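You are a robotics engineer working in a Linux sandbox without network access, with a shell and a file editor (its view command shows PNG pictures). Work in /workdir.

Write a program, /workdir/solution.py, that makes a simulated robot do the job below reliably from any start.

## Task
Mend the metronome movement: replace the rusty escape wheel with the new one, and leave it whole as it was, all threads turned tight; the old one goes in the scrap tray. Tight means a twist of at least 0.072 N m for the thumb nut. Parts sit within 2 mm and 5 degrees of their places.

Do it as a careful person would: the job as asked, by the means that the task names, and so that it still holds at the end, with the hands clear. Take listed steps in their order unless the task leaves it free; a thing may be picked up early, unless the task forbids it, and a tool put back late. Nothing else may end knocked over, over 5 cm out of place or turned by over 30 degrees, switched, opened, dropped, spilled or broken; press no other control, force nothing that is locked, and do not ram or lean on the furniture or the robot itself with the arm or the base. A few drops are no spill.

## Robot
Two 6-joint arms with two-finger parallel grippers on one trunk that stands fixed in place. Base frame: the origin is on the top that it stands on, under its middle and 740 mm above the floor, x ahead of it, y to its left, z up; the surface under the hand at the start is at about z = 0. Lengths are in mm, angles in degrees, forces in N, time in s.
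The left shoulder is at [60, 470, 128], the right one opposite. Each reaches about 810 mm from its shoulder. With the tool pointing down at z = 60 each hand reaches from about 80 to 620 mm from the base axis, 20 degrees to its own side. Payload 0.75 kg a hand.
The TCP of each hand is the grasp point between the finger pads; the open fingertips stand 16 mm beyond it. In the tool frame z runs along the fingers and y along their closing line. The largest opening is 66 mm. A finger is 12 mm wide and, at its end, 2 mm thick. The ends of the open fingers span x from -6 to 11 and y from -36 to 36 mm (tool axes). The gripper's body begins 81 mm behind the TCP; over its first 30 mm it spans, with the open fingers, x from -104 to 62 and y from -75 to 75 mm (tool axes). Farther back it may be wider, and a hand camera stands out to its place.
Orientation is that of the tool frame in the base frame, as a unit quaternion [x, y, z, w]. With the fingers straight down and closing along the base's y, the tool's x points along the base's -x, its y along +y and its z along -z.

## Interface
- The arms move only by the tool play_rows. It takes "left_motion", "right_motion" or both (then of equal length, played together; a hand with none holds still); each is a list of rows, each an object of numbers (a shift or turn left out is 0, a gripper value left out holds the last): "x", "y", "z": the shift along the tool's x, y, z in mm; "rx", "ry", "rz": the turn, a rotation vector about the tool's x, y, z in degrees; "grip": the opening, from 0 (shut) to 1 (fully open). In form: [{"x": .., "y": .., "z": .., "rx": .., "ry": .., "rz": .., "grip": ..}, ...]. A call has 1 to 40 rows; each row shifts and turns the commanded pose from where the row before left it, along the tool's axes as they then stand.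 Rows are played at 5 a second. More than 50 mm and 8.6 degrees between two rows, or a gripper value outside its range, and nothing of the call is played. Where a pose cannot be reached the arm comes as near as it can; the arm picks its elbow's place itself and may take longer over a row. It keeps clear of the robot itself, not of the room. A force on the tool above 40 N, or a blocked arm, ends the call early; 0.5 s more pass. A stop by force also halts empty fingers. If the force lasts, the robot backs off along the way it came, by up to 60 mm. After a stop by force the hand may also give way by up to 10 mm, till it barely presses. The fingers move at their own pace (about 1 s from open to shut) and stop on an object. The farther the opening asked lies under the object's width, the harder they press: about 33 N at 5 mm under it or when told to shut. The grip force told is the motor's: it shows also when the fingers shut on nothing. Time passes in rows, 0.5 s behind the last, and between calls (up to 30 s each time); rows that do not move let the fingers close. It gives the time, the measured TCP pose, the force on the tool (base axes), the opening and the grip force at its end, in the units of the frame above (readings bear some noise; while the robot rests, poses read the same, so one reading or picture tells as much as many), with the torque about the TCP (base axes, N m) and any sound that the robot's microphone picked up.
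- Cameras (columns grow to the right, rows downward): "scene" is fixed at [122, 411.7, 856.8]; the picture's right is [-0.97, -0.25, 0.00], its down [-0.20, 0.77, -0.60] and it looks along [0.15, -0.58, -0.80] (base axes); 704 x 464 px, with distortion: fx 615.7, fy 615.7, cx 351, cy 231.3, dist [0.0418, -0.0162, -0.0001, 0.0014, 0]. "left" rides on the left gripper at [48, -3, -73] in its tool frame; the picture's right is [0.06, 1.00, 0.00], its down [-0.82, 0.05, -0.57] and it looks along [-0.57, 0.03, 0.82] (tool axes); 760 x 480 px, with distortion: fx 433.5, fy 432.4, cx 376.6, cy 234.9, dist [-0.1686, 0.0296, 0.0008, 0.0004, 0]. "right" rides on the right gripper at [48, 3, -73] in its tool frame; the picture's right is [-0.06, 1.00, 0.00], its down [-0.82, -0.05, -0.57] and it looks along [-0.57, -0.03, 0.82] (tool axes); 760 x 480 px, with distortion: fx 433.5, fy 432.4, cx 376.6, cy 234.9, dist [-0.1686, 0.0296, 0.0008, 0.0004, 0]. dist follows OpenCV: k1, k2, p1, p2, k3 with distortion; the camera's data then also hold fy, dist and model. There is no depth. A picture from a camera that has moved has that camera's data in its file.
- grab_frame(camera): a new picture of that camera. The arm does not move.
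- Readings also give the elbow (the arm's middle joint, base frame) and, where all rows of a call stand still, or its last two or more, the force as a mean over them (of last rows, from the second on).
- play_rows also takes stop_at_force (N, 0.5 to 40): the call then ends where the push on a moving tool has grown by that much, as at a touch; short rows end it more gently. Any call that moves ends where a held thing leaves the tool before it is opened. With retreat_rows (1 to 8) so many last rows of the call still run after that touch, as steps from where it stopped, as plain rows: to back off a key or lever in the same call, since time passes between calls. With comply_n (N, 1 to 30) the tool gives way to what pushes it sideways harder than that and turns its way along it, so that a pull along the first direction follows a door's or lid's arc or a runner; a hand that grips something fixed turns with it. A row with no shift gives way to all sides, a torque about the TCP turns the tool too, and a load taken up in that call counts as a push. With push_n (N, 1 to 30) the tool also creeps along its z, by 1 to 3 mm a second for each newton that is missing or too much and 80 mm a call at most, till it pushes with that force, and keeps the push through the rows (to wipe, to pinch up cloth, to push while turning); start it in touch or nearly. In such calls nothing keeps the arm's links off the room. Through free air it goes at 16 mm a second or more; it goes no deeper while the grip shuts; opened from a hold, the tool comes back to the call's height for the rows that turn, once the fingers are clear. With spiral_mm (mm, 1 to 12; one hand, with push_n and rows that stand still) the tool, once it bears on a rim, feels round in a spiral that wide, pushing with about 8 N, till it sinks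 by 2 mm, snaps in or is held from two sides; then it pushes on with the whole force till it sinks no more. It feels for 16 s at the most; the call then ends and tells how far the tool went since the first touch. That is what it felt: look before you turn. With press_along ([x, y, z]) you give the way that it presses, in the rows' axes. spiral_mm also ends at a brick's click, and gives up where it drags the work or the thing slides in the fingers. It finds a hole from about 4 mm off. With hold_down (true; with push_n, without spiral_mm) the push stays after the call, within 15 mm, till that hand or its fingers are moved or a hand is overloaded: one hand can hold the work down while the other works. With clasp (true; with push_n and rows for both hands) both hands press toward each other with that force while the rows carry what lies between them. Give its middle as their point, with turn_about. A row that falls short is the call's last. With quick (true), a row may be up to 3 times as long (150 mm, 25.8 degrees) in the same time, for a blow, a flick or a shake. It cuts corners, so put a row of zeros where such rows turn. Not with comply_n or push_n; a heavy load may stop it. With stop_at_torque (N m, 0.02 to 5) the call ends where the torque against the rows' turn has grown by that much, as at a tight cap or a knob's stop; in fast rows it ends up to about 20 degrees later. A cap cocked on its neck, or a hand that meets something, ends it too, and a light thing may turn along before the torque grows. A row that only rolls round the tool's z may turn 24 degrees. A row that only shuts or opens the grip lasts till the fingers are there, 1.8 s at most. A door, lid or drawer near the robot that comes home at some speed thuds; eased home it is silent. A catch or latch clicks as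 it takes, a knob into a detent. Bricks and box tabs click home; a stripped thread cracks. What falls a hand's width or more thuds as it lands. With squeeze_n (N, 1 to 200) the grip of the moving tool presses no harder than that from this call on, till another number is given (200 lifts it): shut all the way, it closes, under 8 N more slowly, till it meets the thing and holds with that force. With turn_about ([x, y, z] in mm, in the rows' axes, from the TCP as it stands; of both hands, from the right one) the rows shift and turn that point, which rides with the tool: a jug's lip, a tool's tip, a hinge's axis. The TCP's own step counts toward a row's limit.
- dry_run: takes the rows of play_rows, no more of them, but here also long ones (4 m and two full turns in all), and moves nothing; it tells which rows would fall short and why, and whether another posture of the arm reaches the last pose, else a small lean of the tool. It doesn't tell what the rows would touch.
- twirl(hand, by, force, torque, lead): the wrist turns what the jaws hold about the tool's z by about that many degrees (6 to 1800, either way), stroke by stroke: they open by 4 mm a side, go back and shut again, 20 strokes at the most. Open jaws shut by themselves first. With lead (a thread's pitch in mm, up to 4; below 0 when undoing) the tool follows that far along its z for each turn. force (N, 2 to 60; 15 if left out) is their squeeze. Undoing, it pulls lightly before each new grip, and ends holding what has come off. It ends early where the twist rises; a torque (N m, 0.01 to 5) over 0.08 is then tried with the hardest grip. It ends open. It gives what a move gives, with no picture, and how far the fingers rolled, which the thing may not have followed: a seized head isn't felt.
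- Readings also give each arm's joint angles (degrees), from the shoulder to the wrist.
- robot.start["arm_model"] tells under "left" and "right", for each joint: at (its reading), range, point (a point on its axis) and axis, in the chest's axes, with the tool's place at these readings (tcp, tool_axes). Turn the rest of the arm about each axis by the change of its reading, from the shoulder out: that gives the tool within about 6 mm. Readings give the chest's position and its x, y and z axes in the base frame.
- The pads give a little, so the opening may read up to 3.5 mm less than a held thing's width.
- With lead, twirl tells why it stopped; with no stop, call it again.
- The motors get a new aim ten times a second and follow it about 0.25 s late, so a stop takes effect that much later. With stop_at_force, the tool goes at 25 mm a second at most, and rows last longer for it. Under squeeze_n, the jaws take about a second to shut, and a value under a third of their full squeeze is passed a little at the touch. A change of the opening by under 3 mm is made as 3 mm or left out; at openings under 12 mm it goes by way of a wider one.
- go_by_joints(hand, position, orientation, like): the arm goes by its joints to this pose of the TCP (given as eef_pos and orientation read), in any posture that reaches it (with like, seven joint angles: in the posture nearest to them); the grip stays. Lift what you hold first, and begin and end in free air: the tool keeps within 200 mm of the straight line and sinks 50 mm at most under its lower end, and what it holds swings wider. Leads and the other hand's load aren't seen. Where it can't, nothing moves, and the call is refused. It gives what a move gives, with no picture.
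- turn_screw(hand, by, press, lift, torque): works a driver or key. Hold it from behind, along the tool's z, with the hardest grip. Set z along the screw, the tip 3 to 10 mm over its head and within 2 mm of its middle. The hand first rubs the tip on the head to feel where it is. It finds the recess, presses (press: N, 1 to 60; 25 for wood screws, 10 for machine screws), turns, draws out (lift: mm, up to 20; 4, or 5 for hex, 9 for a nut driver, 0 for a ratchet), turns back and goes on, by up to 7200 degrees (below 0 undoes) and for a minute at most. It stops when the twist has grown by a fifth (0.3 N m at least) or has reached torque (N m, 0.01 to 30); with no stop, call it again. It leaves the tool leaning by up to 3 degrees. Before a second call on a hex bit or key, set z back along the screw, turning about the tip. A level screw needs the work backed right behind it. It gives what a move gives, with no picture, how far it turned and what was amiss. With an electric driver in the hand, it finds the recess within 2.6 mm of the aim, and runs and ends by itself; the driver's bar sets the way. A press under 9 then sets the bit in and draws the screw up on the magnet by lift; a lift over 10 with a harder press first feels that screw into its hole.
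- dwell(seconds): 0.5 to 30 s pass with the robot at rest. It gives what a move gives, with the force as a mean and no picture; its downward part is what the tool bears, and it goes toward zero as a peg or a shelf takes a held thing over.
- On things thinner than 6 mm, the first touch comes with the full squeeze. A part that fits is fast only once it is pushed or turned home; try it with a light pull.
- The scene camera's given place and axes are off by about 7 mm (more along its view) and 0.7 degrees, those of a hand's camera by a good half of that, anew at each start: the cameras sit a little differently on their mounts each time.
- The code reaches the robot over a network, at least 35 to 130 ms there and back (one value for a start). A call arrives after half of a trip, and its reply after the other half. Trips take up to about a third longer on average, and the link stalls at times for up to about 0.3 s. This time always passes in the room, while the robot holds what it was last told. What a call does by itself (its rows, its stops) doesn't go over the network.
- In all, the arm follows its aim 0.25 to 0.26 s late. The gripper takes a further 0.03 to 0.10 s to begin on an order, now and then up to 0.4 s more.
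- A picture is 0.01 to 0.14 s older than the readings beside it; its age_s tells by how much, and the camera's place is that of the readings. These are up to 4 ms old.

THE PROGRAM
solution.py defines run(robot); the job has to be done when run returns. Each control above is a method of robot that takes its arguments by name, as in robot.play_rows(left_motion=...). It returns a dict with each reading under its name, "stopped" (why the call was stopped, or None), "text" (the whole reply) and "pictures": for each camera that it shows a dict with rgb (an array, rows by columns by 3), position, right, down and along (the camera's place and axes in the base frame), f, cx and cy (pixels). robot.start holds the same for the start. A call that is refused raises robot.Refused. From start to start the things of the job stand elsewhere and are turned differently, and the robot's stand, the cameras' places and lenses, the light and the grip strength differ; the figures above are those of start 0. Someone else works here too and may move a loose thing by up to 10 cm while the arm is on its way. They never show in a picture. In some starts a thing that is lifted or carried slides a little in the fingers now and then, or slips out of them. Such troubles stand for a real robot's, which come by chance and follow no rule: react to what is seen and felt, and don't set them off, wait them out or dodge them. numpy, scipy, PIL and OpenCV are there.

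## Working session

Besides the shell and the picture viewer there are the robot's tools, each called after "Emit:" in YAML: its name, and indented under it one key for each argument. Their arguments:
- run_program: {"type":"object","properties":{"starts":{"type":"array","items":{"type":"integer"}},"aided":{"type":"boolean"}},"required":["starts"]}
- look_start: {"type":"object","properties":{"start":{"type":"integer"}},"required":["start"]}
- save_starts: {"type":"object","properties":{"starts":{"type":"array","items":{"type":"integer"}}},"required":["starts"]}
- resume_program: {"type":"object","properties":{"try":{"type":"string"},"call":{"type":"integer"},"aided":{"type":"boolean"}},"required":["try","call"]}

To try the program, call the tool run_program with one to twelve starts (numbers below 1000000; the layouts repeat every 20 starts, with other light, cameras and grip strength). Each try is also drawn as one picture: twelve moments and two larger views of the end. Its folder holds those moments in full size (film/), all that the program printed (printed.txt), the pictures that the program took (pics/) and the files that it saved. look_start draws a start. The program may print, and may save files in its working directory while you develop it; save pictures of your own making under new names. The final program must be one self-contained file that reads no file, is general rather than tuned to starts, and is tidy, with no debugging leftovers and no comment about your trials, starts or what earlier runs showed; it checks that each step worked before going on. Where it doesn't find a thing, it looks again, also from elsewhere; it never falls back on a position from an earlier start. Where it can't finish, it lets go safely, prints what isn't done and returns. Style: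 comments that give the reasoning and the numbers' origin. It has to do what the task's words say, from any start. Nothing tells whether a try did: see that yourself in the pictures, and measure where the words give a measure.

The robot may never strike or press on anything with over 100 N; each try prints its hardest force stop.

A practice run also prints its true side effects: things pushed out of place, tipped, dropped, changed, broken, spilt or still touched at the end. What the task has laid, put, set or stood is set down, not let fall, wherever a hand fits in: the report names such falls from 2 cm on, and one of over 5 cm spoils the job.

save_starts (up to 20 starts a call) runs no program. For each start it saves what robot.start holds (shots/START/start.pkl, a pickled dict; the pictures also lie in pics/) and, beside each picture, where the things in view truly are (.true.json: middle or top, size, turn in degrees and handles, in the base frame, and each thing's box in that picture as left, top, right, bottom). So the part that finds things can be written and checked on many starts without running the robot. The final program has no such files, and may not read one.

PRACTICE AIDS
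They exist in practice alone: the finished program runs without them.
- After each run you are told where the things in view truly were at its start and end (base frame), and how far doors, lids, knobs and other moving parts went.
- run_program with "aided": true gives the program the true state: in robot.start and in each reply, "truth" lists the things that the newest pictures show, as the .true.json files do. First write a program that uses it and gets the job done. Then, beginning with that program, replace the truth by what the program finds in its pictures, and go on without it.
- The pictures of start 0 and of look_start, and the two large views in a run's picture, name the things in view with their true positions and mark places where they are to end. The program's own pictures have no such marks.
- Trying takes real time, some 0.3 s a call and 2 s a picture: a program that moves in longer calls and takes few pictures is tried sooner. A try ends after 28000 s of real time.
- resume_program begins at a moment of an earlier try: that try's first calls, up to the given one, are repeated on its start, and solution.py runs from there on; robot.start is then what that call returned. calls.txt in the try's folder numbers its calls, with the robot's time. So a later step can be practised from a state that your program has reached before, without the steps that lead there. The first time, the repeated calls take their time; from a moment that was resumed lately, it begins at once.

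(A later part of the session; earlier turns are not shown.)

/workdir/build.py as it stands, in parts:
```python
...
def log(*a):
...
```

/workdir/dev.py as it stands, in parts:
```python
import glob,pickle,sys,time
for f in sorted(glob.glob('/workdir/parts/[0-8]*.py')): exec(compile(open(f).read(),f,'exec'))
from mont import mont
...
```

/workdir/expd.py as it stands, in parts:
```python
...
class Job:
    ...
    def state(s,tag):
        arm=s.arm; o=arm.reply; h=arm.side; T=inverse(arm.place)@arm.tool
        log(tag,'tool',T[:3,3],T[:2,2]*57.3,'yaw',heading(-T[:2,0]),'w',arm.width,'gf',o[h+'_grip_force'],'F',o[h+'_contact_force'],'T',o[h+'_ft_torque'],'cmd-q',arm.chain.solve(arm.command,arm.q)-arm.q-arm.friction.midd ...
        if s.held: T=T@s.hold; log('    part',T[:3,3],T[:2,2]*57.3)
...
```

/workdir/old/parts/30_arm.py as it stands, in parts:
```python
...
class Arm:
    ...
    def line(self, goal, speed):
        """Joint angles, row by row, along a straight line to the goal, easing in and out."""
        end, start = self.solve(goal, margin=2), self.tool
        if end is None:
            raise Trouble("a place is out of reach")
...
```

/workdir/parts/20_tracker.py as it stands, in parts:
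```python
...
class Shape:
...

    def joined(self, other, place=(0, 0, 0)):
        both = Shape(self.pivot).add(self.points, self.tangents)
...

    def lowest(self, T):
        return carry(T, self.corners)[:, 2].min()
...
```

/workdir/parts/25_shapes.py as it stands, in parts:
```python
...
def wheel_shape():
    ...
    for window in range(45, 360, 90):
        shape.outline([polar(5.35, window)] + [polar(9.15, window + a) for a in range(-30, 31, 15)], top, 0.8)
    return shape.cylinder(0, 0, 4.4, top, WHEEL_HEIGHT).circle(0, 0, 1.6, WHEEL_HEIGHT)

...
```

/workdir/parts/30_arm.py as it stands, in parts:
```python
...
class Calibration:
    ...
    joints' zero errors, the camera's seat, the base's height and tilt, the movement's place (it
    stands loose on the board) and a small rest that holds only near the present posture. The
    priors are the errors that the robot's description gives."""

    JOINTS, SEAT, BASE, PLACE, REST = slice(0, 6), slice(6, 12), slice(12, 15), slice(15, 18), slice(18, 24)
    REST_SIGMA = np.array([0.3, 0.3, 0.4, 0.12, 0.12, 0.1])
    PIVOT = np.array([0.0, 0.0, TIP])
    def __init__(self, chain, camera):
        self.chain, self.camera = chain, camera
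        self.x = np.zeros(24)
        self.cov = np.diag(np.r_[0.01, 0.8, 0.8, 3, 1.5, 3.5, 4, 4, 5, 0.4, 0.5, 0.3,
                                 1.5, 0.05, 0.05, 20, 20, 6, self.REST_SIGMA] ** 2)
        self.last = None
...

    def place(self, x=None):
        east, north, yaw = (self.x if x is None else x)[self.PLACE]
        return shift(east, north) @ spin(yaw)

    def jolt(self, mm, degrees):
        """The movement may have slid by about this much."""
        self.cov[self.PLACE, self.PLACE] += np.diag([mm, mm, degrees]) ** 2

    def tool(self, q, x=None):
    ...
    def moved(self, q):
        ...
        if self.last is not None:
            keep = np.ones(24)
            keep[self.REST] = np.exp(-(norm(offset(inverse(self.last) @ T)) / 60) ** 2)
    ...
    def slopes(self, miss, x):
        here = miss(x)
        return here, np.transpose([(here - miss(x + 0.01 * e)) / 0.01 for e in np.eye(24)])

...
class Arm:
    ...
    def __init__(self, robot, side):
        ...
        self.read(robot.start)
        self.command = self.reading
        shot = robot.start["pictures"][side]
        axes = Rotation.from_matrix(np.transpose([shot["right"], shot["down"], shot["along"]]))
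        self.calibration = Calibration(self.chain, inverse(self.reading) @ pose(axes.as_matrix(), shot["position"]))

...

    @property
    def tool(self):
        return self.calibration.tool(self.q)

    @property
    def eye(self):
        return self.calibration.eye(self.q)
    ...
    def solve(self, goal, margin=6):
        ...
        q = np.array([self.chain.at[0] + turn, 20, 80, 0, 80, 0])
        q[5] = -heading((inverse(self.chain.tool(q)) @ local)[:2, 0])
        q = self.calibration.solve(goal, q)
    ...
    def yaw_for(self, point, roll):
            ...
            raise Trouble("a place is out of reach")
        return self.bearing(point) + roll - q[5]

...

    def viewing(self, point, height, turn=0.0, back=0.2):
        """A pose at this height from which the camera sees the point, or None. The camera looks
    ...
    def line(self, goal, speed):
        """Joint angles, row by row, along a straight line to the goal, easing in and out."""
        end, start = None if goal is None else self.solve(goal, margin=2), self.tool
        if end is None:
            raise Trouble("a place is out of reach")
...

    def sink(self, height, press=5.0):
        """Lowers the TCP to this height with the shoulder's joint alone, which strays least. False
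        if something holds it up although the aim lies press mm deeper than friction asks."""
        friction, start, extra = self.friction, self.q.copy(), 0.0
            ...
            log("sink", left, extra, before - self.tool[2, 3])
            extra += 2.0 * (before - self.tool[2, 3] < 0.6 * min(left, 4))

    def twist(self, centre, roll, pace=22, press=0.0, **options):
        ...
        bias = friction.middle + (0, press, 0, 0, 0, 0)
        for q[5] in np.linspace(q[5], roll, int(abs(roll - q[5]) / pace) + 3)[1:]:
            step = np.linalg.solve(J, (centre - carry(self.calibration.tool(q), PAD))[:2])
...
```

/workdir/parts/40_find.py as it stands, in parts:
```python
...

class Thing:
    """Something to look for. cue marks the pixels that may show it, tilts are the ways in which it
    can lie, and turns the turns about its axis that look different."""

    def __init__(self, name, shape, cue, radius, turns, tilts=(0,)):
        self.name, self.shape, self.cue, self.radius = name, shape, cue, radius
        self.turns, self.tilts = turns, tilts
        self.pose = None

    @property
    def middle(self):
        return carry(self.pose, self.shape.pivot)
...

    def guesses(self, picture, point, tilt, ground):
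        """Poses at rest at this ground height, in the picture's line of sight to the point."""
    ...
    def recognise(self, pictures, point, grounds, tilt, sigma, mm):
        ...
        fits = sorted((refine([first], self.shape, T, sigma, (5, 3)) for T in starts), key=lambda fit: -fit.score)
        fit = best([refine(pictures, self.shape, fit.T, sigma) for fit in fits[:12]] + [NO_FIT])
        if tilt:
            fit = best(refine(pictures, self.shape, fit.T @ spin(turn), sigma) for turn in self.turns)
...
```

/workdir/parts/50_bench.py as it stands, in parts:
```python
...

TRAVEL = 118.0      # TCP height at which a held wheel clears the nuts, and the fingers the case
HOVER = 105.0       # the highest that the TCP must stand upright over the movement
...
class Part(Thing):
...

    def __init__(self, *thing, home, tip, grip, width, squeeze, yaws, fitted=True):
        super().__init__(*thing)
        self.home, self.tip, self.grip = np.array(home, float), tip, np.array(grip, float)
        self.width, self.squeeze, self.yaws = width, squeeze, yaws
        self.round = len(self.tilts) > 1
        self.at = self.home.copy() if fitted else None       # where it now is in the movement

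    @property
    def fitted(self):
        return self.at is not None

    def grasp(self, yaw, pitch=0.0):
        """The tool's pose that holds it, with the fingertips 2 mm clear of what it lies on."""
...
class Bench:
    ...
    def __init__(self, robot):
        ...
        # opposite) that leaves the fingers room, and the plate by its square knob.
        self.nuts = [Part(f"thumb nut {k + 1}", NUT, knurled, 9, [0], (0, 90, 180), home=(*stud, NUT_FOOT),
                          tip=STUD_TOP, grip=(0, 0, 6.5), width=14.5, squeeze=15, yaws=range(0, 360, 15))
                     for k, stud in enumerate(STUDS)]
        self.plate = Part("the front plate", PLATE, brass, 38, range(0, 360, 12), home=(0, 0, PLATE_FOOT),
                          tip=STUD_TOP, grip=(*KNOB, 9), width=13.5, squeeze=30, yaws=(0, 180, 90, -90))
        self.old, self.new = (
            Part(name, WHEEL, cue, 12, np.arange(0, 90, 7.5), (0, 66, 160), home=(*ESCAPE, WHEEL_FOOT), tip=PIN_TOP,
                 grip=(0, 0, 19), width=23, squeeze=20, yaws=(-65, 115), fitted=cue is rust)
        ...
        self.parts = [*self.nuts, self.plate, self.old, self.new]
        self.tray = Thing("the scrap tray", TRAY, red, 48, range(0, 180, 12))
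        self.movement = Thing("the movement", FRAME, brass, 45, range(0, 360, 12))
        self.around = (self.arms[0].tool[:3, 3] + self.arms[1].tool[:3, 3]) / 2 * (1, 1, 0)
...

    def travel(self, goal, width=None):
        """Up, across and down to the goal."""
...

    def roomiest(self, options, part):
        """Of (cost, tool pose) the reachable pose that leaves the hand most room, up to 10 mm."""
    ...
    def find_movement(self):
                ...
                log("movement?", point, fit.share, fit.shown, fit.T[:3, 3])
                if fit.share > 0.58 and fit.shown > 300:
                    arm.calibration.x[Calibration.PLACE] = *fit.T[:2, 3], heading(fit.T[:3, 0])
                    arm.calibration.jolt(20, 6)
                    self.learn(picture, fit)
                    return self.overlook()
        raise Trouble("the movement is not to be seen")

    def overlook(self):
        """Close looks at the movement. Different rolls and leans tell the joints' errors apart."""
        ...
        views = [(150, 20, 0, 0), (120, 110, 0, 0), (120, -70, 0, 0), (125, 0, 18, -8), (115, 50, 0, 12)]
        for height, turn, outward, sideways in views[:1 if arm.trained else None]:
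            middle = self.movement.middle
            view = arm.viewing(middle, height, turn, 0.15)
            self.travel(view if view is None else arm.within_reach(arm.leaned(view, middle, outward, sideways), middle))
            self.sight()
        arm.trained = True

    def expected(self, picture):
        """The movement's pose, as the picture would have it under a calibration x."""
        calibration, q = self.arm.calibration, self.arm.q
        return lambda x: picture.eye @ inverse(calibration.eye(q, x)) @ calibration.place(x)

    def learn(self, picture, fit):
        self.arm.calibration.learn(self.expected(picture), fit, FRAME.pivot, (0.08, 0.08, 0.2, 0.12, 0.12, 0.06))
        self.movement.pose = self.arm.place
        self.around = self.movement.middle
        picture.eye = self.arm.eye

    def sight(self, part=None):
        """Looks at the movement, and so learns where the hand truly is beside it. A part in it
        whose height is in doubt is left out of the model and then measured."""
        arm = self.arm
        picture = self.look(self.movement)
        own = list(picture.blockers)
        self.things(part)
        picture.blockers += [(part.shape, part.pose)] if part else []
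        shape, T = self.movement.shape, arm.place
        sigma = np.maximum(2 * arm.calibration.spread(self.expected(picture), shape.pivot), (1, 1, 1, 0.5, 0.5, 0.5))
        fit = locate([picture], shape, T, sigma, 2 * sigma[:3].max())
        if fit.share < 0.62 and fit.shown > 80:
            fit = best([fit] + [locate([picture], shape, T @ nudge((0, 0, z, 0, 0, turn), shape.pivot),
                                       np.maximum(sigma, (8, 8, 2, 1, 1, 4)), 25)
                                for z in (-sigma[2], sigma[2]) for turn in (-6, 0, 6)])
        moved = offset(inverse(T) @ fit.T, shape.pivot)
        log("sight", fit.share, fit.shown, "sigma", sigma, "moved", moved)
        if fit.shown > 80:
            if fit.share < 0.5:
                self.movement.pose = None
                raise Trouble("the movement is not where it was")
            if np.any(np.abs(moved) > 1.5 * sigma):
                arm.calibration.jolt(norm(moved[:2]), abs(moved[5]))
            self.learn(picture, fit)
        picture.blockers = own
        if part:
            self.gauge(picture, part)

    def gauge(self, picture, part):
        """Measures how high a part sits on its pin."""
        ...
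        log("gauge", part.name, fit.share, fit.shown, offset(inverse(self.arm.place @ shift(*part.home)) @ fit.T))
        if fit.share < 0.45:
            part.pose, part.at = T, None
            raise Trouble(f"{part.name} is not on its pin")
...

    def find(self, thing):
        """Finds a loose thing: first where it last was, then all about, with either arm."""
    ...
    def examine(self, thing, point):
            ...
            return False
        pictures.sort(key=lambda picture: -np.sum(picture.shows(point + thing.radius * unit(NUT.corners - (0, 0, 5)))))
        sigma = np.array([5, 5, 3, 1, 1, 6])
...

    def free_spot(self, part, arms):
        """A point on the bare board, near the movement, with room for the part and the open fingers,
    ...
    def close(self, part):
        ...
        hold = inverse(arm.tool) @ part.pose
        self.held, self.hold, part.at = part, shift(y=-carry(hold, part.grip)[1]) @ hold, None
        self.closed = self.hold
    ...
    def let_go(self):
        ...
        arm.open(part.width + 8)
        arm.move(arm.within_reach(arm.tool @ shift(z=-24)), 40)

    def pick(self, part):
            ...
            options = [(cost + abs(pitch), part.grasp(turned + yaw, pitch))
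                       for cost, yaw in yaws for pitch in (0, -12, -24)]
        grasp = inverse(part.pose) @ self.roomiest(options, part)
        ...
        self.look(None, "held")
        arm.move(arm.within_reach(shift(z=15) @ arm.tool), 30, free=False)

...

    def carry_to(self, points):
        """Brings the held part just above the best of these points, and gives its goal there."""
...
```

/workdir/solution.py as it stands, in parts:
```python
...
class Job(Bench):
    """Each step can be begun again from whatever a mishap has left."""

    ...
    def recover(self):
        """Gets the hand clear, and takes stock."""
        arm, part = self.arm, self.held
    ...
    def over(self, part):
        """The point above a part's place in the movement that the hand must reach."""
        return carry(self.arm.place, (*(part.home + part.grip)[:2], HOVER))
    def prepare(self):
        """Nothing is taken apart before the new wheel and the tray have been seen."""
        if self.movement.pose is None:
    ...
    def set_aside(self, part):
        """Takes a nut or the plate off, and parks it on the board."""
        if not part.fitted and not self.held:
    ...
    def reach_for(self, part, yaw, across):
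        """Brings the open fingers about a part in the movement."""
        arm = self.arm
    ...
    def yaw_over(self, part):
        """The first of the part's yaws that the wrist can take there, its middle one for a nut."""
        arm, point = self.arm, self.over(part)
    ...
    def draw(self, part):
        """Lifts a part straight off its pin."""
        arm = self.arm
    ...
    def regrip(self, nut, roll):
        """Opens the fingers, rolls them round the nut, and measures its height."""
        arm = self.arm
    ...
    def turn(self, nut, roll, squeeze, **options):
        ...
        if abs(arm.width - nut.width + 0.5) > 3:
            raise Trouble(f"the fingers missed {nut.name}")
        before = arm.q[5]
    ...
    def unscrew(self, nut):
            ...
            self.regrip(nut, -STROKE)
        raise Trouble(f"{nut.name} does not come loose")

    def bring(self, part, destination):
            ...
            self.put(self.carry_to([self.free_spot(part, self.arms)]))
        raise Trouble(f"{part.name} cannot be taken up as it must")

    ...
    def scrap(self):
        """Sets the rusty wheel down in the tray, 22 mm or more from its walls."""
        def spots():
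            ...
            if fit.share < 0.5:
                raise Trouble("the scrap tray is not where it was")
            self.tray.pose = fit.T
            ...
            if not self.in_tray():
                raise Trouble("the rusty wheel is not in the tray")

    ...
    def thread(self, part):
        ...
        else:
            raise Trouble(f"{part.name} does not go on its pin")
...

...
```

```bash
cd /workdir
cat > ed.py <<'E'
def sub(f,*pairs):
    f='/workdir/parts/'+f+'.py'; s=open(f).read()
    for a,b in zip(pairs[::2],pairs[1::2]):
        assert s.count(a)==1,(s.count(a),a[:70]); s=s.replace(a,b)
    open(f,'w').write(s)
def block(f,start,end,new):
    """replace from start up to (not including) end"""
    f='/workdir/parts/'+f+'.py'; s=open(f).read()
    assert s.count(start)==1,(s.count(start),start); i=s.index(start); j=len(s) if end is None else s.index(end,i+1)
    open(f,'w').write(s[:i]+new+s[j:])
E
cat > v.py <<'E'
from ed import *
block('20_tracker','    def joined(','    def lowest','''    def joined(self, other, T):
        """This shape with another one that stands upright in it, at the pose T."""
        both = Shape(self.pivot).add(self.points, self.tangents)
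        both.add(carry(T, other.points), other.tangents @ T[:3, :3].T)
        both.rods = self.rods + [(*carry(T, (x, y, 0))[:2], r, z0 + T[2, 3], z1 + T[2, 3])
                                 for x, y, r, z0, z1 in other.rods]
        both.solids = self.solids + [planes @ inverse(T) for planes in other.solids]
        both.corners = np.vstack([self.corners, carry(T, other.corners)])
        return both

''')
sub('25_shapes','''        shape.outline([polar(5.35, window)] + [polar(9.15, window + a) for a in range(-30, 31, 15)], top, 0.8)
''','''        corners = [polar(5.35, window)] + [polar(9.15, window + a) for a in range(-30, 31, 15)]
        shape.outline(corners, under, 0.8).outline(corners, top, 0.8)
''')
sub('30_arm',
'''    stands loose on the board) and a small rest that holds only near the present posture. The
    priors are the errors that the robot's description gives."""

    JOINTS, SEAT, BASE, PLACE, REST = slice(0, 6), slice(6, 12), slice(12, 15), slice(15, 18), slice(18, 24)
''','''    stands loose on the board), the front plate's play on its studs, and a small rest that holds
    only near the present posture. The priors are the errors that the robot's description gives."""

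    JOINTS, SEAT, BASE, PLACE, PLAY, REST = np.s_[0:6, 6:12, 12:15, 15:18, 18:21, 21:27]
''',
'self.x = np.zeros(24)','self.x = np.zeros(27)',
'20, 20, 6, self.REST_SIGMA]','20, 20, 6, 0.1, 0.1, 0.1, self.REST_SIGMA]',
'keep = np.ones(24)','keep = np.ones_like(self.x)','for e in np.eye(24)','for e in np.eye(len(x))',
'''    def place(self, x=None):
        east, north, yaw = (self.x if x is None else x)[self.PLACE]
        return shift(east, north) @ spin(yaw)

    def jolt(self, mm, degrees):
        """The movement may have slid by about this much."""
        self.cov[self.PLACE, self.PLACE] += np.diag([mm, mm, degrees]) ** 2
''','''    def place(self, x=None, which=PLACE):
        east, north, yaw = (self.x if x is None else x)[which]
        return shift(east, north) @ spin(yaw)

    def jolt(self, mm, degrees, which=PLACE):
        """The movement, or the plate on it, may have slid by about this much."""
        self.cov[which, which] += np.diag([mm, mm, degrees]) ** 2
''',
'''        self.command = self.reading
        shot =''','''        self.command = self.reading
        # The two arms are mirror images. A roll counts anticlockwise from above, like a yaw.
        self.sense = -np.sign(self.chain.axes[5] @ self.chain.end[:3, 2])
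        shot =''',
'''    @property
    def place(self):''','''    @property
    def roll(self):
        return self.sense * self.q[5]

    @property
    def place(self):''',
'q[5] = -heading(','q[5] = -self.sense * heading(',
'return self.bearing(point) + roll - q[5]','return self.bearing(point) + roll - self.sense * q[5]',
'np.linspace(q[5], roll, int(abs(roll - q[5]) / pace) + 3)','np.linspace(q[5], self.sense * roll, int(abs(roll - self.roll) / pace) + 3)',
'def sink(self, height, press=5.0):','def sink(self, height, press=2.0):',
'''        if something holds it up although the aim lies press mm deeper than friction asks."""''',
'''        if something holds it up although the aim lies press mm deeper than friction asks; pressing
        harder would make the elbow give way, and the tool slide outward."""''',
'''        end, start = None if goal is None else self.solve(goal, margin=2), self.tool
''','''        end, start = self.solve(goal, margin=2), self.tool
''',
'''    def viewing(self''','''    def toward(self, goal, **options):
        """Moves to the goal, leaning if it must."""
        goal = self.within_reach(goal)
        if goal is None:
            raise Trouble("a place is out of reach")
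        self.move(goal, **options)

    def viewing(self''',
'''            extra += 2.0 * (before - self.tool[2, 3] < 0.6 * min(left, 4))''',
'''            sunk = before - self.tool[2, 3]
            if sunk < (0.6 * min(left, 4) if extra < press else 0.4):
                extra += 2.0''')
block('40_find','class Thing:','    @property','''class Thing:
    """Something to look for. cue marks the pixels that may show it, share is the least part of its
    edges that must be found, tilts are the ways in which it can lie, and turns the turns about its
    axis that look different."""

    def __init__(self, name, shape, cue, radius, share, turns, tilts=(0,)):
        self.name, self.shape, self.cue, self.radius = name, shape, cue, radius
        self.share, self.turns, self.tilts = share, turns, tilts
        self.pose = None

''')
sub('40_find','''    def guesses(''','''    def coloured(self, pictures, T):
        """The part of the shape's edge points at which the pictures have the thing's colour."""
        return np.mean(np.concatenate([picture.sample(np.float32(self.cue(picture)), picture.visible(self.shape, T)[1][None])[0]
                                       for picture in pictures if len(picture.visible(self.shape, T)[1])]))

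    def guesses(''')

block('50_bench','TRAVEL = ','HOVER','''TRAVEL = 122.0      # TCP height at which the fingertips clear the metronome's case, the tallest thing
''')
block('50_bench','    def __init__(self, *thing','    def grasp','''    def __init__(self, *thing, home, tip, grip, width, squeeze, yaws, fitted=True):
        super().__init__(*thing)
        self.home, self.tip, self.grip = np.array(home, float), tip, np.array(grip, float)
        self.width, self.squeeze, self.yaws = width, squeeze, yaws
        self.round = len(self.tilts) > 1
        # While it is on its pin: how far above its home it sits, and how it is turned.
        self.fitted, self.lift, self.turn = fitted, 0.0, 0.0

''')
sub('50_bench','knurled, 9, [0], (0, 90, 180)','knurled, 9, 0.6, [0], (0, 90)','brass, 38, range','brass, 38, 0.6, range',
'cue, 12, np.arange','cue, 12, 0.53, np.arange','red, 48, range','red, 48, 0.52, range','brass, 45, range','brass, 45, 0.58, range',
'if fit.share > 0.58 and','if fit.share > movement.share and',
'''                    self.learn(picture, fit)
                    return''','''                    self.learn(picture, fit, NO_FIT)
                    return''',
'''            view = arm.viewing(middle, height, turn, 0.15)
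            self.travel(view if view is None else arm.within_reach(arm.leaned(view, middle, outward, sideways), middle))
            self.sight()
''','''            view = hand((*middle[:2], height), arm.bearing(middle) + turn) @ shift(0.15 * (height - middle[2]))
            self.travel(arm.within_reach(arm.leaned(view, middle, outward, sideways), middle))
            self.sight()
''','''    def overlook(self):''','''    def overlook(self, count):''',
'views[:1 if arm.trained else None]','views[:count]','return self.overlook()','return self.overlook(2 if arm.trained else 5)')
block('50_bench','    def travel(','    def roomiest','''    def clear(self):
        """The TCP height for going across. A held part, which may slip, is carried just high enough
        to clear the nuts and the plate's knob."""
        if not self.held:
            return TRAVEL
        tool = self.arm.tool
        return KNOB_TOP + 7 + tool[2, 3] - self.held.shape.lowest(tool @ self.hold)

    def travel(self, goal, width=None):
        """Up, across and down to the goal."""
        arm, clear = self.arm, self.clear()
        if goal is None:
            raise Trouble("a place is out of reach")
        self.rise()
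        if goal[2, 3] < clear - 6:
            arm.toward(shift(z=clear - goal[2, 3]) @ goal, speed=200, width=width)
        arm.move(goal, 120 if goal[2, 3] < clear - 6 else 200, width)

    def rise(self):
        arm, clear = self.arm, self.clear()
        if arm.tool[2, 3] < clear - (3 if self.held else 10):
            arm.toward(shift(z=clear - arm.tool[2, 3]) @ arm.tool)

    def park(self):
        """High and to its own side, out of the other arm's way and view."""
        self.travel(hand((300, np.copysign(330, self.arm.chain.points[0, 1]), 250), 0), OPENING)

    def use(self, arm):
        """Changes arms. Each reckons places a little differently; the movement ties the two together."""
        if arm is not self.arm:
            self.park()
            known, self.arm = self.movement.pose, arm
            self.find_movement()
            for thing in (self.tray, *self.parts):
                if thing.pose is not None and known is not None:
                    thing.pose = arm.place @ inverse(known) @ thing.pose

    def arm_for(self, *needs):
        """The arm that best meets all the needs, else the one that best meets the first. A need is a
        point, and the mm by which the upright hand may fall short of it and lean instead. With 6 mm
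        to spare the elbow is bent enough for fine moves."""
        def spare(arm, needs):
            return min(min(arm.spare(point) + slack for point, slack in needs), 40)
        able = [arm for arm in self.arms if spare(arm, needs) > 6]
        return max(able or self.arms, key=lambda arm: spare(arm, needs if able else needs[:1]) + 15 * (arm is self.arm))

    def seat(self, part, x=None):
        """A fitted part's pose in the movement."""
        play = self.arm.calibration.place(x, Calibration.PLAY) if part is self.plate else np.eye(4)
        return play @ shift(*part.home + part.lift * UP) @ spin(part.turn)

    def assembly(self, *without):
        """The shape of the movement as it now is."""
        shape = FRAME
        for part in self.parts:
            if part.fitted:
                part.pose = self.arm.place @ self.seat(part)
                if part not in without:
                    shape = shape.joined(part.shape, self.seat(part))
        return shape

    def things(self, but=None):
        """The shapes and poses of all that is known to stand about."""
        self.movement.shape = self.assembly(but)
        loose = [part for part in self.parts if not part.fitted and part is not self.held]
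        return [(thing.shape, thing.pose) for thing in [self.movement, self.tray, *loose]
                if thing is not but and thing.pose is not None]

''')
block('50_bench','    def expected(','    def find(self','''    def expected(self, picture):
        """The movement's pose, as the picture would have it under a calibration x."""
        calibration, q, eye = self.arm.calibration, self.arm.q, picture.eye
        return lambda x: eye @ inverse(calibration.eye(q, x)) @ calibration.place(x)

    def learn(self, picture, frame, plate):
        """Takes in the fits of the frame and of the plate on it."""
        calibration, expected = self.arm.calibration, self.expected(picture)
        floor = (0.08, 0.08, 0.2, 0.12, 0.12, 0.06)
        calibration.learn(expected, frame, FRAME.pivot, floor)
        if plate.shown:
            calibration.learn(lambda x: expected(x) @ self.seat(self.plate, x), plate, PLATE.pivot, floor)
        self.movement.pose = self.arm.place
        self.around = self.movement.middle
        picture.eye = self.arm.eye

    def sight(self, part=None):
        """Looks at the movement, and so learns where the hand truly is beside it. A part in it
        whose height is in doubt is left out of the model and then measured."""
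        arm = self.arm
        picture = self.look(self.movement)
        shape, T, others = self.assembly(part), arm.place, picture.blockers
        picture.blockers = blockers = others + ([(part.shape, part.pose)] if part else [])
        sigma = np.maximum(2 * arm.calibration.spread(self.expected(picture), shape.pivot), (1, 1, 1, 0.5, 0.5, 0.5))
        fit = locate([picture], shape, T, sigma, 2 * sigma[:3].max())
        if fit.share < 0.62 and fit.shown > 80:
            fit = best([fit] + [locate([picture], shape, T @ nudge((0, 0, z, 0, 0, turn), shape.pivot),
                                       np.maximum(sigma, (8, 8, 2, 1, 1, 4)), 25)
                                for z in (-sigma[2], sigma[2]) for turn in (-6, 0, 6)])
        moved = offset(inverse(T) @ fit.T, shape.pivot)
        log("sight", fit.share, fit.shown, "sigma", sigma[:3], "moved", moved, "play", arm.calibration.x[Calibration.PLAY])
        if fit.shown > 80:
            if fit.share < 0.5:
                self.movement.pose = None
                raise Trouble("the movement is not where it was")
            if np.any(np.abs(moved) > 1.5 * sigma):
                arm.calibration.jolt(norm(moved[:2]), abs(moved[5]))
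            plate = NO_FIT
            if self.plate.fitted and part is not self.plate:
                frame, lid = self.assembly(part, self.plate), fit.T @ self.seat(self.plate)
                picture.blockers = blockers + [(frame, fit.T)]
                plate = refine([picture], PLATE, lid, (1, 1, 1, 0.5, 0.5, 1), (4, 3, 2, 2))
                picture.blockers = blockers + [(PLATE, lid)]
                fit = refine([picture], frame, fit.T, (1, 1, 1, 0.5, 0.5, 1), (4, 3, 2, 2))
            self.learn(picture, fit, plate)
        picture.blockers = others
        if part:
            self.gauge(picture, part)
        self.assembly()

    def gauge(self, picture, part):
        """Measures how high a part sits on its pin. One picture cannot tell height from distance, so
        the part is taken to be on the pin's axis, but for some leeway across the view."""
        T = self.arm.place @ self.seat(part)
        across = unit(picture.eye[:3, 0] * (1, 1, 0))
        sigma = (0.5, 0.5, 3, 1, 1, 1) if part is self.plate else (0.15, 0.15, 3, 0.1, 0.1, 3)
        fit = best(refine([picture], part.shape, shift(*aside * across + z * UP) @ T @ spin(turn), sigma, (4, 3, 2, 2))
                   for z in (-2, 0, 2) for aside in (-0.7, 0, 0.7) for turn in (part.turns if part.round else [0]))
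        log("gauge", part.name, fit.share, fit.shown, offset(inverse(self.arm.place @ shift(*part.home)) @ fit.T))
        if fit.share < 0.45:
            part.pose, part.fitted = T, False
            raise Trouble(f"{part.name} is not on its pin")
        part.lift += (inverse(T) @ fit.T)[2, 3]
        if part.round:
            part.turn += heading((inverse(T) @ fit.T)[:3, 0])
        if part not in self.nuts:
            # On anything but its seat, a wheel or the plate would sit at least 2 mm higher.
            if part.lift > 1.5:
                part.pose, part.fitted = fit.T, False
                raise Trouble(f"{part.name} is not down on its seat")
            part.lift = 0.0

''')
block('50_bench','        pictures.sort(key=lambda picture: -np.sum','    def free_spot','''        ring = point + 5 * UP + rotation(np.outer(range(0, 360, 30), UP)) @ (thing.radius, 0, 0)
        pictures.sort(key=lambda picture: -np.sum(picture.shows(ring)))
        sigma = np.array([5, 5, 3, 1, 1, 6])
        fit = NO_FIT if thing.pose is None else locate(pictures, thing.shape, thing.pose, sigma, 20, 3)
        grounds = [BOARD, 0, BOARD + TRAY_FLOOR] + [30, 45, PLATE_TOP] * bool(norm((point - self.around)[:2]) < 80)
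        for lean in thing.tilts:
            if fit.share < thing.share + 0.12:
                loose = sigma + (0, 0, 0, 8, 8, 0) * np.array(lean != 0)
                fit = best([fit, thing.recognise(pictures, point, grounds, lean, loose, 30)])
        log("examined", thing.name, point, fit.share, fit.shown, fit.T[:3, 3], tilt(fit.T), heading(fit.T[:3, 0]))
        if fit.share < thing.share or fit.shown < 0.25 * len(thing.shape.points) or self.mistaken(thing, pictures, fit.T):
            return False
        thing.pose = fit.T
        if thing in self.parts:
            at = inverse(arm.place) @ fit.T
            miss = at[:3, 3] - thing.home
            if norm(miss[:2]) < 2.5 and miss[2] < (5.5 if thing in self.nuts else 1.5) and tilt(at) < UPRIGHT:
                thing.fitted, thing.lift = True, max(miss[2], 0) * (thing in self.nuts)
        return True

    def mistaken(self, thing, pictures, T):
        """Whether what was found at T is rather the other wheel, or another nut."""
        if thing in (self.old, self.new):
            log("colours", self.old.coloured(pictures, T), self.new.coloured(pictures, T))
            return thing is not max((self.old, self.new), key=lambda wheel: wheel.coloured(pictures, T))
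        return thing in self.nuts and any(norm(nut.middle - carry(T, NUT.pivot)) < 9 for nut in self.nuts if nut is not thing)

''')
sub('50_bench','self.held, self.hold, part.at = part, shift(y=-carry(hold, part.grip)[1]) @ hold, None',
'self.held, self.hold, part.fitted = part, shift(y=-carry(hold, part.grip)[1]) @ hold, False',
'arm.move(arm.within_reach(arm.tool @ shift(z=-24)), 40)','arm.toward(arm.tool @ shift(z=-24), speed=40)',
'arm.move(arm.within_reach(shift(z=15) @ arm.tool), 30, free=False)','arm.toward(shift(z=15) @ arm.tool, speed=30, free=False)',
'for pitch in (0, -12, -24)]','for pitch in (0, -4, -8, -16, -24)]',
'if fit.share < 0.45:\n                raise Trouble(f"{part.name} is not where it was")','if fit.share < 0.42:\n                raise Trouble(f"{part.name} is not where it was")')
block('50_bench','    def carry_to(',None,'''    def above(self, points):
        """The tool's pose that holds the part 7 mm above the best of these points."""
        arm, options = self.arm, []
        for k, point in enumerate(points):
            for yaw in range(0, 360, 20):
                upright = self.standing(hand(point, yaw), point)
                goal = arm.within_reach(shift(z=7) @ upright, point)
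                if goal is not None:
                    turn = norm(rotvec(goal[:3, :3] @ arm.tool[:3, :3].T))
                    options.append((k / 4 + turn / 60 + angle_between(goal[:3, 2], upright[:3, 2]), goal))
        return self.roomiest(options, self.held)

    def carry_to(self, points, target=None):
        """Carries the held part across to above these points, and takes a picture."""
        goal = self.above(points)
        self.travel(self.arm.within_reach(shift(z=self.clear() - goal[2, 3]) @ goal))
        return self.look(target, "carry")

    def put(self, points):
        """Sets the held part down on one of the points, which it has been carried to."""
        arm, above = self.arm, self.above(points)
        arm.move(above, 100)
        arm.settle(above, 2, 3)
        arm.sink(above[2, 3] - 10, 1)
        self.let_go()

    def set_down(self, spot):
        self.carry_to([spot])
        self.put([spot])
''')
E
python v.py && cat > parts/60_job.py <<'E'


# --------------------------------------------------------------------------------------
# The job.
# --------------------------------------------------------------------------------------

STROKE = 163.0      # degrees either side of the last joint's middle; it can turn by 175
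PITCH = 0.7         # mm a turn, that of an M4 thread
THREAD = 4.0        # mm above its seat at which a nut rests on the start of its thread
LEAN = 25.0         # mm of reach that the hand gains by leaning some 7 degrees


class Job(Bench):
    """Each step can be begun again from whatever a mishap has left."""

    def __init__(self, robot):
        super().__init__(robot)
        self.tight, self.scrapped = set(), False

    def mend(self):
        self.attempt(self.prepare)
        for part in (*self.nuts[::-1], self.plate):
            self.attempt(self.set_aside, part)
        self.attempt(self.scrap)
        for part in (self.new, self.plate, *self.nuts):
            self.attempt(self.refit, part)
        self.attempt(self.inspect)

    def attempt(self, step, *parts, tries=6):
        for count in range(1, tries + 1):
            try:
                log("STEP", step.__name__, *[p.name for p in parts], count, "t", self.arm.reply["t"])
                checkpoint(self, "_".join([step.__name__, *[str(self.parts.index(p)) for p in parts], str(count)]))
                if count > 1:
                    self.recover()
                return step(*parts)
            except Trouble as trouble:
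                log("TROUBLE", trouble)
                if count == tries:
                    raise
                print(f"Trying again: {trouble}.")

    def recover(self):
        """Gets the hand clear, and takes stock."""
        arm, part = self.arm, self.held
        if part and arm.width < part.width - 4:
            part.pose, self.held = arm.tool @ self.hold, None
            part.pose[2, 3] = BOARD
        if not self.held:
            arm.open(arm.width + 9)
        arm.calibration.jolt(2, 2)
        self.rise()
        if self.movement.pose is None:
            self.find_movement()

    def over(self, part):
        """The point above a part's place in the movement that the hand must reach."""
        return carry(self.arm.place, (*(part.home + part.grip)[:2], HOVER))

    def prepare(self):
        """Nothing is taken apart before the new wheel and the tray have been seen."""
        if self.movement.pose is None:
            self.use(self.arms[1])
        self.use(self.arm_for(*((self.over(nut), 0) for nut in self.nuts)))
        self.find(self.tray)
        self.find(self.new)

    # ---- Taking apart

    def set_aside(self, part):
        """Takes a nut or the plate off, and parks it on the board."""
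        if not part.fitted and not self.held:
            self.find(part)
            if not part.fitted and part.shape.lowest(part.pose) < BOARD + 6 and (part.round or tilt(part.pose) < 4):
                return                              # it has come to lie beside the movement
        if part.fitted:
            self.use(self.arm_for((self.over(part), 0)))
            if part in self.nuts:
                self.unscrew(part)
        spot = self.free_spot(part, [self.arm])
        if not self.held:
            self.draw(part) if part.fitted else self.pick(part)
        self.set_down(spot)

    def reach_for(self, part, yaw, across):
        """Brings the open fingers about a part in the movement."""
        arm = self.arm
        self.assembly()
        self.travel(shift(z=22) @ part.grasp(yaw), part.width + 8)
        self.sight(part)
        arm.move(shift(z=9) @ part.grasp(yaw), 40)
        arm.settle(shift(z=8) @ part.grasp(yaw), across + 0.3, 1.5)
        self.sight()
        arm.move(part.grasp(yaw), 20)
        arm.settle(part.grasp(yaw), across, 0.8)

    def yaw_over(self, part):
        """The first of the part's yaws that the wrist can take there, its middle one for a nut."""
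        arm, point = self.arm, self.over(part)
        if part in self.nuts:
            return arm.bearing(point)
        yaws = [heading(arm.place[:3, 0]) + yaw for yaw in part.yaws]
        return next(yaw for yaw in yaws if abs(wrap(yaw - arm.bearing(point))) < 155)

    def draw(self, part):
        """Lifts a part straight off its pin."""
        arm = self.arm
        self.reach_for(part, self.yaw_over(part), 0.7)
        rise = part.tip + 4 - part.home[2] - part.lift
        self.close(part)
        self.look(None, "held")
        start = arm.tool
        for height in np.linspace(0, rise, int(rise / 12) + 2)[1:]:
            arm.move(shift(z=height) @ start, 15, free=False)
        arm.calibration.jolt(0.5, 0.5)
        arm.calibration.jolt(0.2, 0.2, Calibration.PLAY)
        self.sight()

    def regrip(self, nut, roll):
        """Opens the fingers, rolls them round the nut, and measures its height."""
        arm = self.arm
        arm.open(nut.width + 8)
        arm.twist(carry(arm.place, nut.home), roll)
        arm.calibration.jolt(0.2, 0.3)
        self.sight(nut)
        arm.settle(nut.grasp(arm.yaw_for(nut.middle, roll)), 1.2, 1, PAD)

    def turn(self, nut, roll, squeeze, **options):
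        """Grips the nut and turns it. Gives the degrees turned, and whether its torque ended the turn."""
        arm = self.arm
        arm.shut(squeeze)
        if abs(arm.width - nut.width + 0.5) > 3:
            raise Trouble(f"the fingers missed {nut.name}")
        before = arm.roll
        stopped = not arm.twist(carry(arm.place, nut.home), roll, free=False, **options)
        nut.lift = np.clip(nut.lift + (arm.roll - before) / 360 * PITCH, 0, THREAD)
        log("turn", nut.name, before, arm.roll, stopped, "w", arm.width, arm.reply[arm.side + "_grip_force"], arm.reply[arm.side + "_ft_torque"])
        return abs(arm.roll - before), stopped

    def unscrew(self, nut):
        """Turns a nut by a good turn more than its thread is long, and until it is seen at its end."""
        arm = self.arm
        self.reach_for(nut, arm.yaw_for(self.over(nut), -STROKE), 1.2)
        left = THREAD - nut.lift + 0.9
        for _ in range(16):
            seen = nut.lift > THREAD - 0.9
            left -= self.turn(nut, STROKE, 28 if nut.lift < 1 else nut.squeeze)[0] / 360 * PITCH
            left = max(left, 0 if seen else 0.1, THREAD - nut.lift)
            if left <= 0:
                return arm.open(nut.width + 8)
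            self.regrip(nut, -STROKE)
        raise Trouble(f"{nut.name} does not come loose")

    def bring(self, part, destination, slack):
        """Gets the part into a hand that reaches the destination with this slack. If no one arm
        reaches both, or a part that is to be fitted lies on its side, it is stood on the board in between."""
        def fit_to_go(T):
            return self.arm.spare(destination()) + slack > 3 and (part is self.old or tilt(T) < UPRIGHT)

        def stage():
            return self.free_spot(part, [self.arm] if fit_to_go(np.eye(4)) else self.arms)
        for _ in range(5):
            spot = None
            if not self.held:
                if not part.fitted:
                    self.find(part)
                if part.fitted and part is not self.old:
                    return
                source = (self.over(part), 0) if part.fitted else (carry(part.pose, part.grip) + PAD[2] * UP, LEAN)
                arm = self.arm_for(source, (destination(), slack))
                if arm is not self.arm:
                    self.use(arm)
                    continue
                spot = None if fit_to_go(part.pose) else stage()
                self.draw(part) if part.fitted else self.pick(part)
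            if spot is None and fit_to_go(pose(DOWN) @ self.hold):
                return
            self.set_down(stage() if spot is None else spot)
        raise Trouble(f"{part.name} cannot be taken up as it must")

    def in_tray(self):
        x, y, z = carry(inverse(self.tray.pose), self.old.middle)
        return not self.old.fitted and abs(x) < 47 and abs(y) < 37 and z < TRAY_RIM + 10

    def scrap(self):
        """Sets the rusty wheel down in the tray, 22 mm or more from its walls."""
        def spots():
            return carry(self.tray.pose, [(0, 0, TRAY_FLOOR)] + [(*c, TRAY_FLOOR) for c in box(0, 0, 24, 14)])

        def destination():
            return max(spots() + 31 * UP, key=self.arm.spare)
        self.scrapped = False
        self.find(self.tray)
        if not self.old.fitted and not self.held:
            self.find(self.old)
        if self.held or not self.in_tray():
            self.bring(self.old, destination, 2 * LEAN)
            fit = locate([self.carry_to(spots(), self.tray)], TRAY, self.tray.pose, (3, 3, 1, 0.5, 0.5, 2), 12)
            log("tray", fit.share, fit.shown, offset(inverse(self.tray.pose) @ fit.T))
            if fit.share < 0.5:
                raise Trouble("the scrap tray is not where it was")
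            self.tray.pose = fit.T
            self.put(spots())
            self.find(self.old)
            if not self.in_tray():
                raise Trouble("the rusty wheel is not in the tray")
        self.scrapped = True

    # ---- Putting together

    def refit(self, part):
        if not part.fitted:
            self.bring(part, lambda: self.over(part), 0)
        if self.held:
            self.thread(part)
        if part in self.nuts:
            self.screw_down(part)

    def thread(self, part):
        """Sets the held part over its pin and lowers it. The pin's cone guides it in from 1 mm off;
        if it lands on the tip, it is lifted and tried again, in the end a little to each side."""
        arm = self.arm
        yaw = arm.yaw_for(self.over(part), STROKE) if part in self.nuts else self.yaw_over(part)

        def goal(height, aside=(0, 0)):
            place = carry(arm.place, (*part.home[:2], height)) + rotation((0, 0, yaw)) @ (*aside, 0)
            if part.round:
                return self.standing(hand(place, yaw), place)
            return pose(arm.place[:3, :3], place) @ inverse(self.hold)

        def astray():
            return (inverse(arm.place) @ arm.tool @ self.hold)[:3, 3] - part.home
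        if part is self.plate:                      # it hides what is under it, so look from beside
            self.travel(max((goal(part.tip + 14) @ shift(y=y) for y in (-95, 95)), key=lambda T: arm.spare(T[:3, 3])))
            arm.calibration.jolt(0.5, 0.5)
            self.sight()
        self.travel(goal(part.tip + 12))
        self.sight()
        for aside in ((0, 0), (0, 0), (0, 0), (0.9, 0), (-0.9, 0), (0, 0.9), (0, -0.9), (1.7, 0), (-1.7, 0)):
            arm.move(goal(part.tip + 3.5, aside), 30)
            self.sight()
            arm.settle(arm.raised(goal(part.tip, aside), 2), 0.35, 0.9, self.hold[:3, 3])
            log("hover", part.name, aside, astray() + part.home * UP - part.tip * UP)
            if arm.sink(goal(part.tip - 3.5)[2, 3]) and norm(astray()[:2]) < 1.8 + norm(aside):
                break
            log("blocked", astray() + part.home * UP - part.tip * UP)
            arm.calibration.jolt(0.3, 0.2)
        else:
            raise Trouble(f"{part.name} does not go on its pin")
        rest = part.home[2] + THREAD * (part in self.nuts)
        for height in np.arange(part.tip - 8, rest + 1.5, -8):
            arm.move(goal(height, aside), 12, free=False)
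        arm.sink(goal(rest - 2.5)[2, 3])
        log("rest", part.name, astray())
        if astray()[2] + part.home[2] > rest + 2:
            raise Trouble(f"{part.name} does not go down its pin")
        part.lift = rest - part.home[2]
        if part in self.nuts:
            self.held, part.fitted = None, True     # the fingers stay shut for the first turn
            self.turn(part, -STROKE, 10, press=0.7, stop_at_torque=0.05)
            return
        self.let_go()
        part.fitted = True
        arm.calibration.jolt(0.5, 0.5)
        if part is self.plate:
            for each in self.arms:
                each.calibration.jolt(0.6, 0.5, Calibration.PLAY)
            self.overlook(3)
        self.sight(part)

    def screw_down(self, nut):
        """Runs the nut down with a light grip, and makes the last two turns slowly with a firm one, up
        to 1.6 times the 0.072 N m asked. It is tight once a fresh grip meets that torque at once. A
        grip of 28 N slips at about 0.19 N m, before the thread comes to harm."""
        arm = self.arm
        if norm(carry(arm.tool, PAD) - carry(arm.place @ self.seat(nut), nut.grip)) > 5:
            self.use(self.arm_for((self.over(nut), 0)))
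            arm = self.arm
            self.reach_for(nut, arm.yaw_for(self.over(nut), STROKE), 1.2)
        seated = 0
        for _ in range(16):
            self.regrip(nut, STROKE)
            if nut.lift > 1.5:
                self.turn(nut, -STROKE, 10, press=0.7, stop_at_torque=0.05)
                continue
            seated += nut.lift < 0.7
            turned, stopped = self.turn(nut, -STROKE, 28, pace=6, stop_at_torque=0.115)
            # A weak hand slips before the stop's torque, yet above the one asked.
            if seated and stopped and turned < 40 or seated > 3:
                self.tight.add(nut)
                arm.calibration.jolt(0.2, 0.2, Calibration.PLAY)
                return arm.open(nut.width + 8)
        raise Trouble(f"{nut.name} does not run down")

    def inspect(self):
        """A last look at the nuts, the plate and the tray."""
        for part in (*self.nuts, self.plate):
            if part.fitted:
                self.travel(self.arm.viewing(self.over(part) + (PLATE_TOP - HOVER) * UP, TRAVEL), OPENING)
                self.sight(part)
            if not part.fitted or part.lift > 1.0:
                self.tight.discard(part)
                self.refit(part)
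                raise Trouble(f"{part.name} was not seated")
        self.scrap()

    def undone(self):
        items = [f"{part.name} is not fitted" for part in (self.new, self.plate) if not part.fitted]
        items += [f"{nut.name} is not tightened" for nut in self.nuts if nut not in self.tight]
        return items + ["the rusty wheel is not known to be in the tray"] * (not self.scrapped)

    def leave(self):
        """Sets down what is held, and takes the hand away."""
        if self.held:
            self.set_down(self.free_spot(self.held, [self.arm]))
        self.arm.open(self.arm.width + 9)
        self.park()


def run(robot):
    job = Job(robot)
    for step in (job.mend, lambda: job.attempt(job.leave, tries=3)):
        try:
            step()
        except Trouble as trouble:
            print(f"Giving up: {trouble}.")
    print("Not done: " + "; ".join(job.undone()) + "." if job.undone() else "The movement is mended.")
E
cat > v.py <<'E'
from ed import *
sub('60_job','''            self.use(self.arms[1])
''','''            self.arm = self.arms[1]
            self.use(self.arms[0])
''')
E
python v.py; python build.py; cat > v.py <<'E'
from dev import *
def snap(*a): pass
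class R: pass
r=R(); r.start=pickle.load(open('shots/4/start.pkl','rb'))
j=Job(r)
for a in j.arms:
    p=np.array([300,0,100.]); print(a.sense,a.solve(hand(p,a.yaw_for(p,163))))
S=lambda n: loadsnap(glob.glob('runs/027_start4/s%03d_*'%n)[0])
for ns,pt in (((81,82),(134,114,13)),((93,94),(132,106,2.5)),((99,100),(387,-74,36)),((105,106),(269,-23,34))):
    ps=[S(n) for n in ns]
    for lean in (0,66,160):
        t=time.time(); f=j.old.recognise(ps,np.array(pt,float),[13,0,17],lean,np.array([5,5,3,1+8*(lean>0),1+8*(lean>0),6]),30)
        print(ns,lean,round(f.share,2),f.shown,round(f.score),f.T[:3,3],round(tilt(f.T)),round(j.old.coloured(ps,f.T),2),round(j.new.coloured(ps,f.T),2),round(time.time()-t,1))
E
python v.py
```

```text
1.0 [ 62.95  37.35  58.51   0.    84.11 162.99]
-1.0 [  62.93   37.27   58.64   -0.     84.05 -163.  ]
(81, 82) 0 0.54 628 149 [131.8  106.86 -14.15] 0 0.77 0.0 0.9
(81, 82) 66 0.42 612 73 [138.59  96.1    4.1 ] 75 0.69 0.0 1.4
(81, 82) 160 0.64 581 200 [128.61 109.39  22.19] 166 0.74 0.0 1.4
(93, 94) 0 0.58 630 175 [135.49 102.84 -16.72] 0 0.74 0.0 1.0
(93, 94) 66 0.42 617 75 [125.16 119.53  -4.41] 67 0.73 0.0 1.5
(93, 94) 160 0.64 587 200 [132.96  99.66  20.71] 167 0.66 0.0 1.4
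(99, 100) 0 0.58 632 176 [386.69 -74.49   2.06] 0 0.66 0.0 0.9
(99, 100) 66 0.46 654 102 [378.45 -63.01   6.7 ] 75 0.72 0.0 1.3
(99, 100) 160 0.61 585 182 [382.93 -76.18  39.01] 167 0.61 0.0 1.3
(105, 106) 0 0.77 627 293 [269.48 -23.74  12.66] 0 0.01 0.63 0.9
(105, 106) 66 0.37 611 46 [284.24 -41.6   20.63] 71 0.01 0.63 1.4
(105, 106) 160 0.59 572 164 [264.5  -21.96  50.38] 164 0.0 0.52 1.3
```

```bash
cd /workdir && cat > v.py <<'E'
from ed import *
sub('50_bench','if fit.share < thing.share + 0.12:','if fit.share < (0.72 if len(thing.tilts) > 1 else thing.share + 0.1):')
sub('40_find','''        fit = best([refine(pictures, self.shape, fit.T, sigma) for fit in fits[:12]] + [NO_FIT])
        if tilt:''','''        fits = [refine(pictures, self.shape, fit.T, sigma) for fit in fits[:12]]
        fit = best([fit for fit in fits if self.shape.lowest(fit.T) > -5] + [NO_FIT])     # not under the table
        if tilt and fit.shown:''')
E
python v.py; python build.py; cat > sm <<'E'
#!/bin/bash
# short summary of a run's logs
for d in runs/$1*/; do echo "== $d"; grep -E "^(STEP|TROUBLE|blocked|hover|rest)" $d/log.txt | sed -E 's/thumb nut /n/; s/the front plate/pl/; s/the new wheel/new/; s/^STEP //; s/ t ([0-9]+)\.[0-9]/@\1/; s/ +/ /g; s/\(0, 0\) //' | tr '\n' ';' | cut -c1-${2:-1500}; echo; done
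E
chmod +x sm
```

```text
(no output)
```

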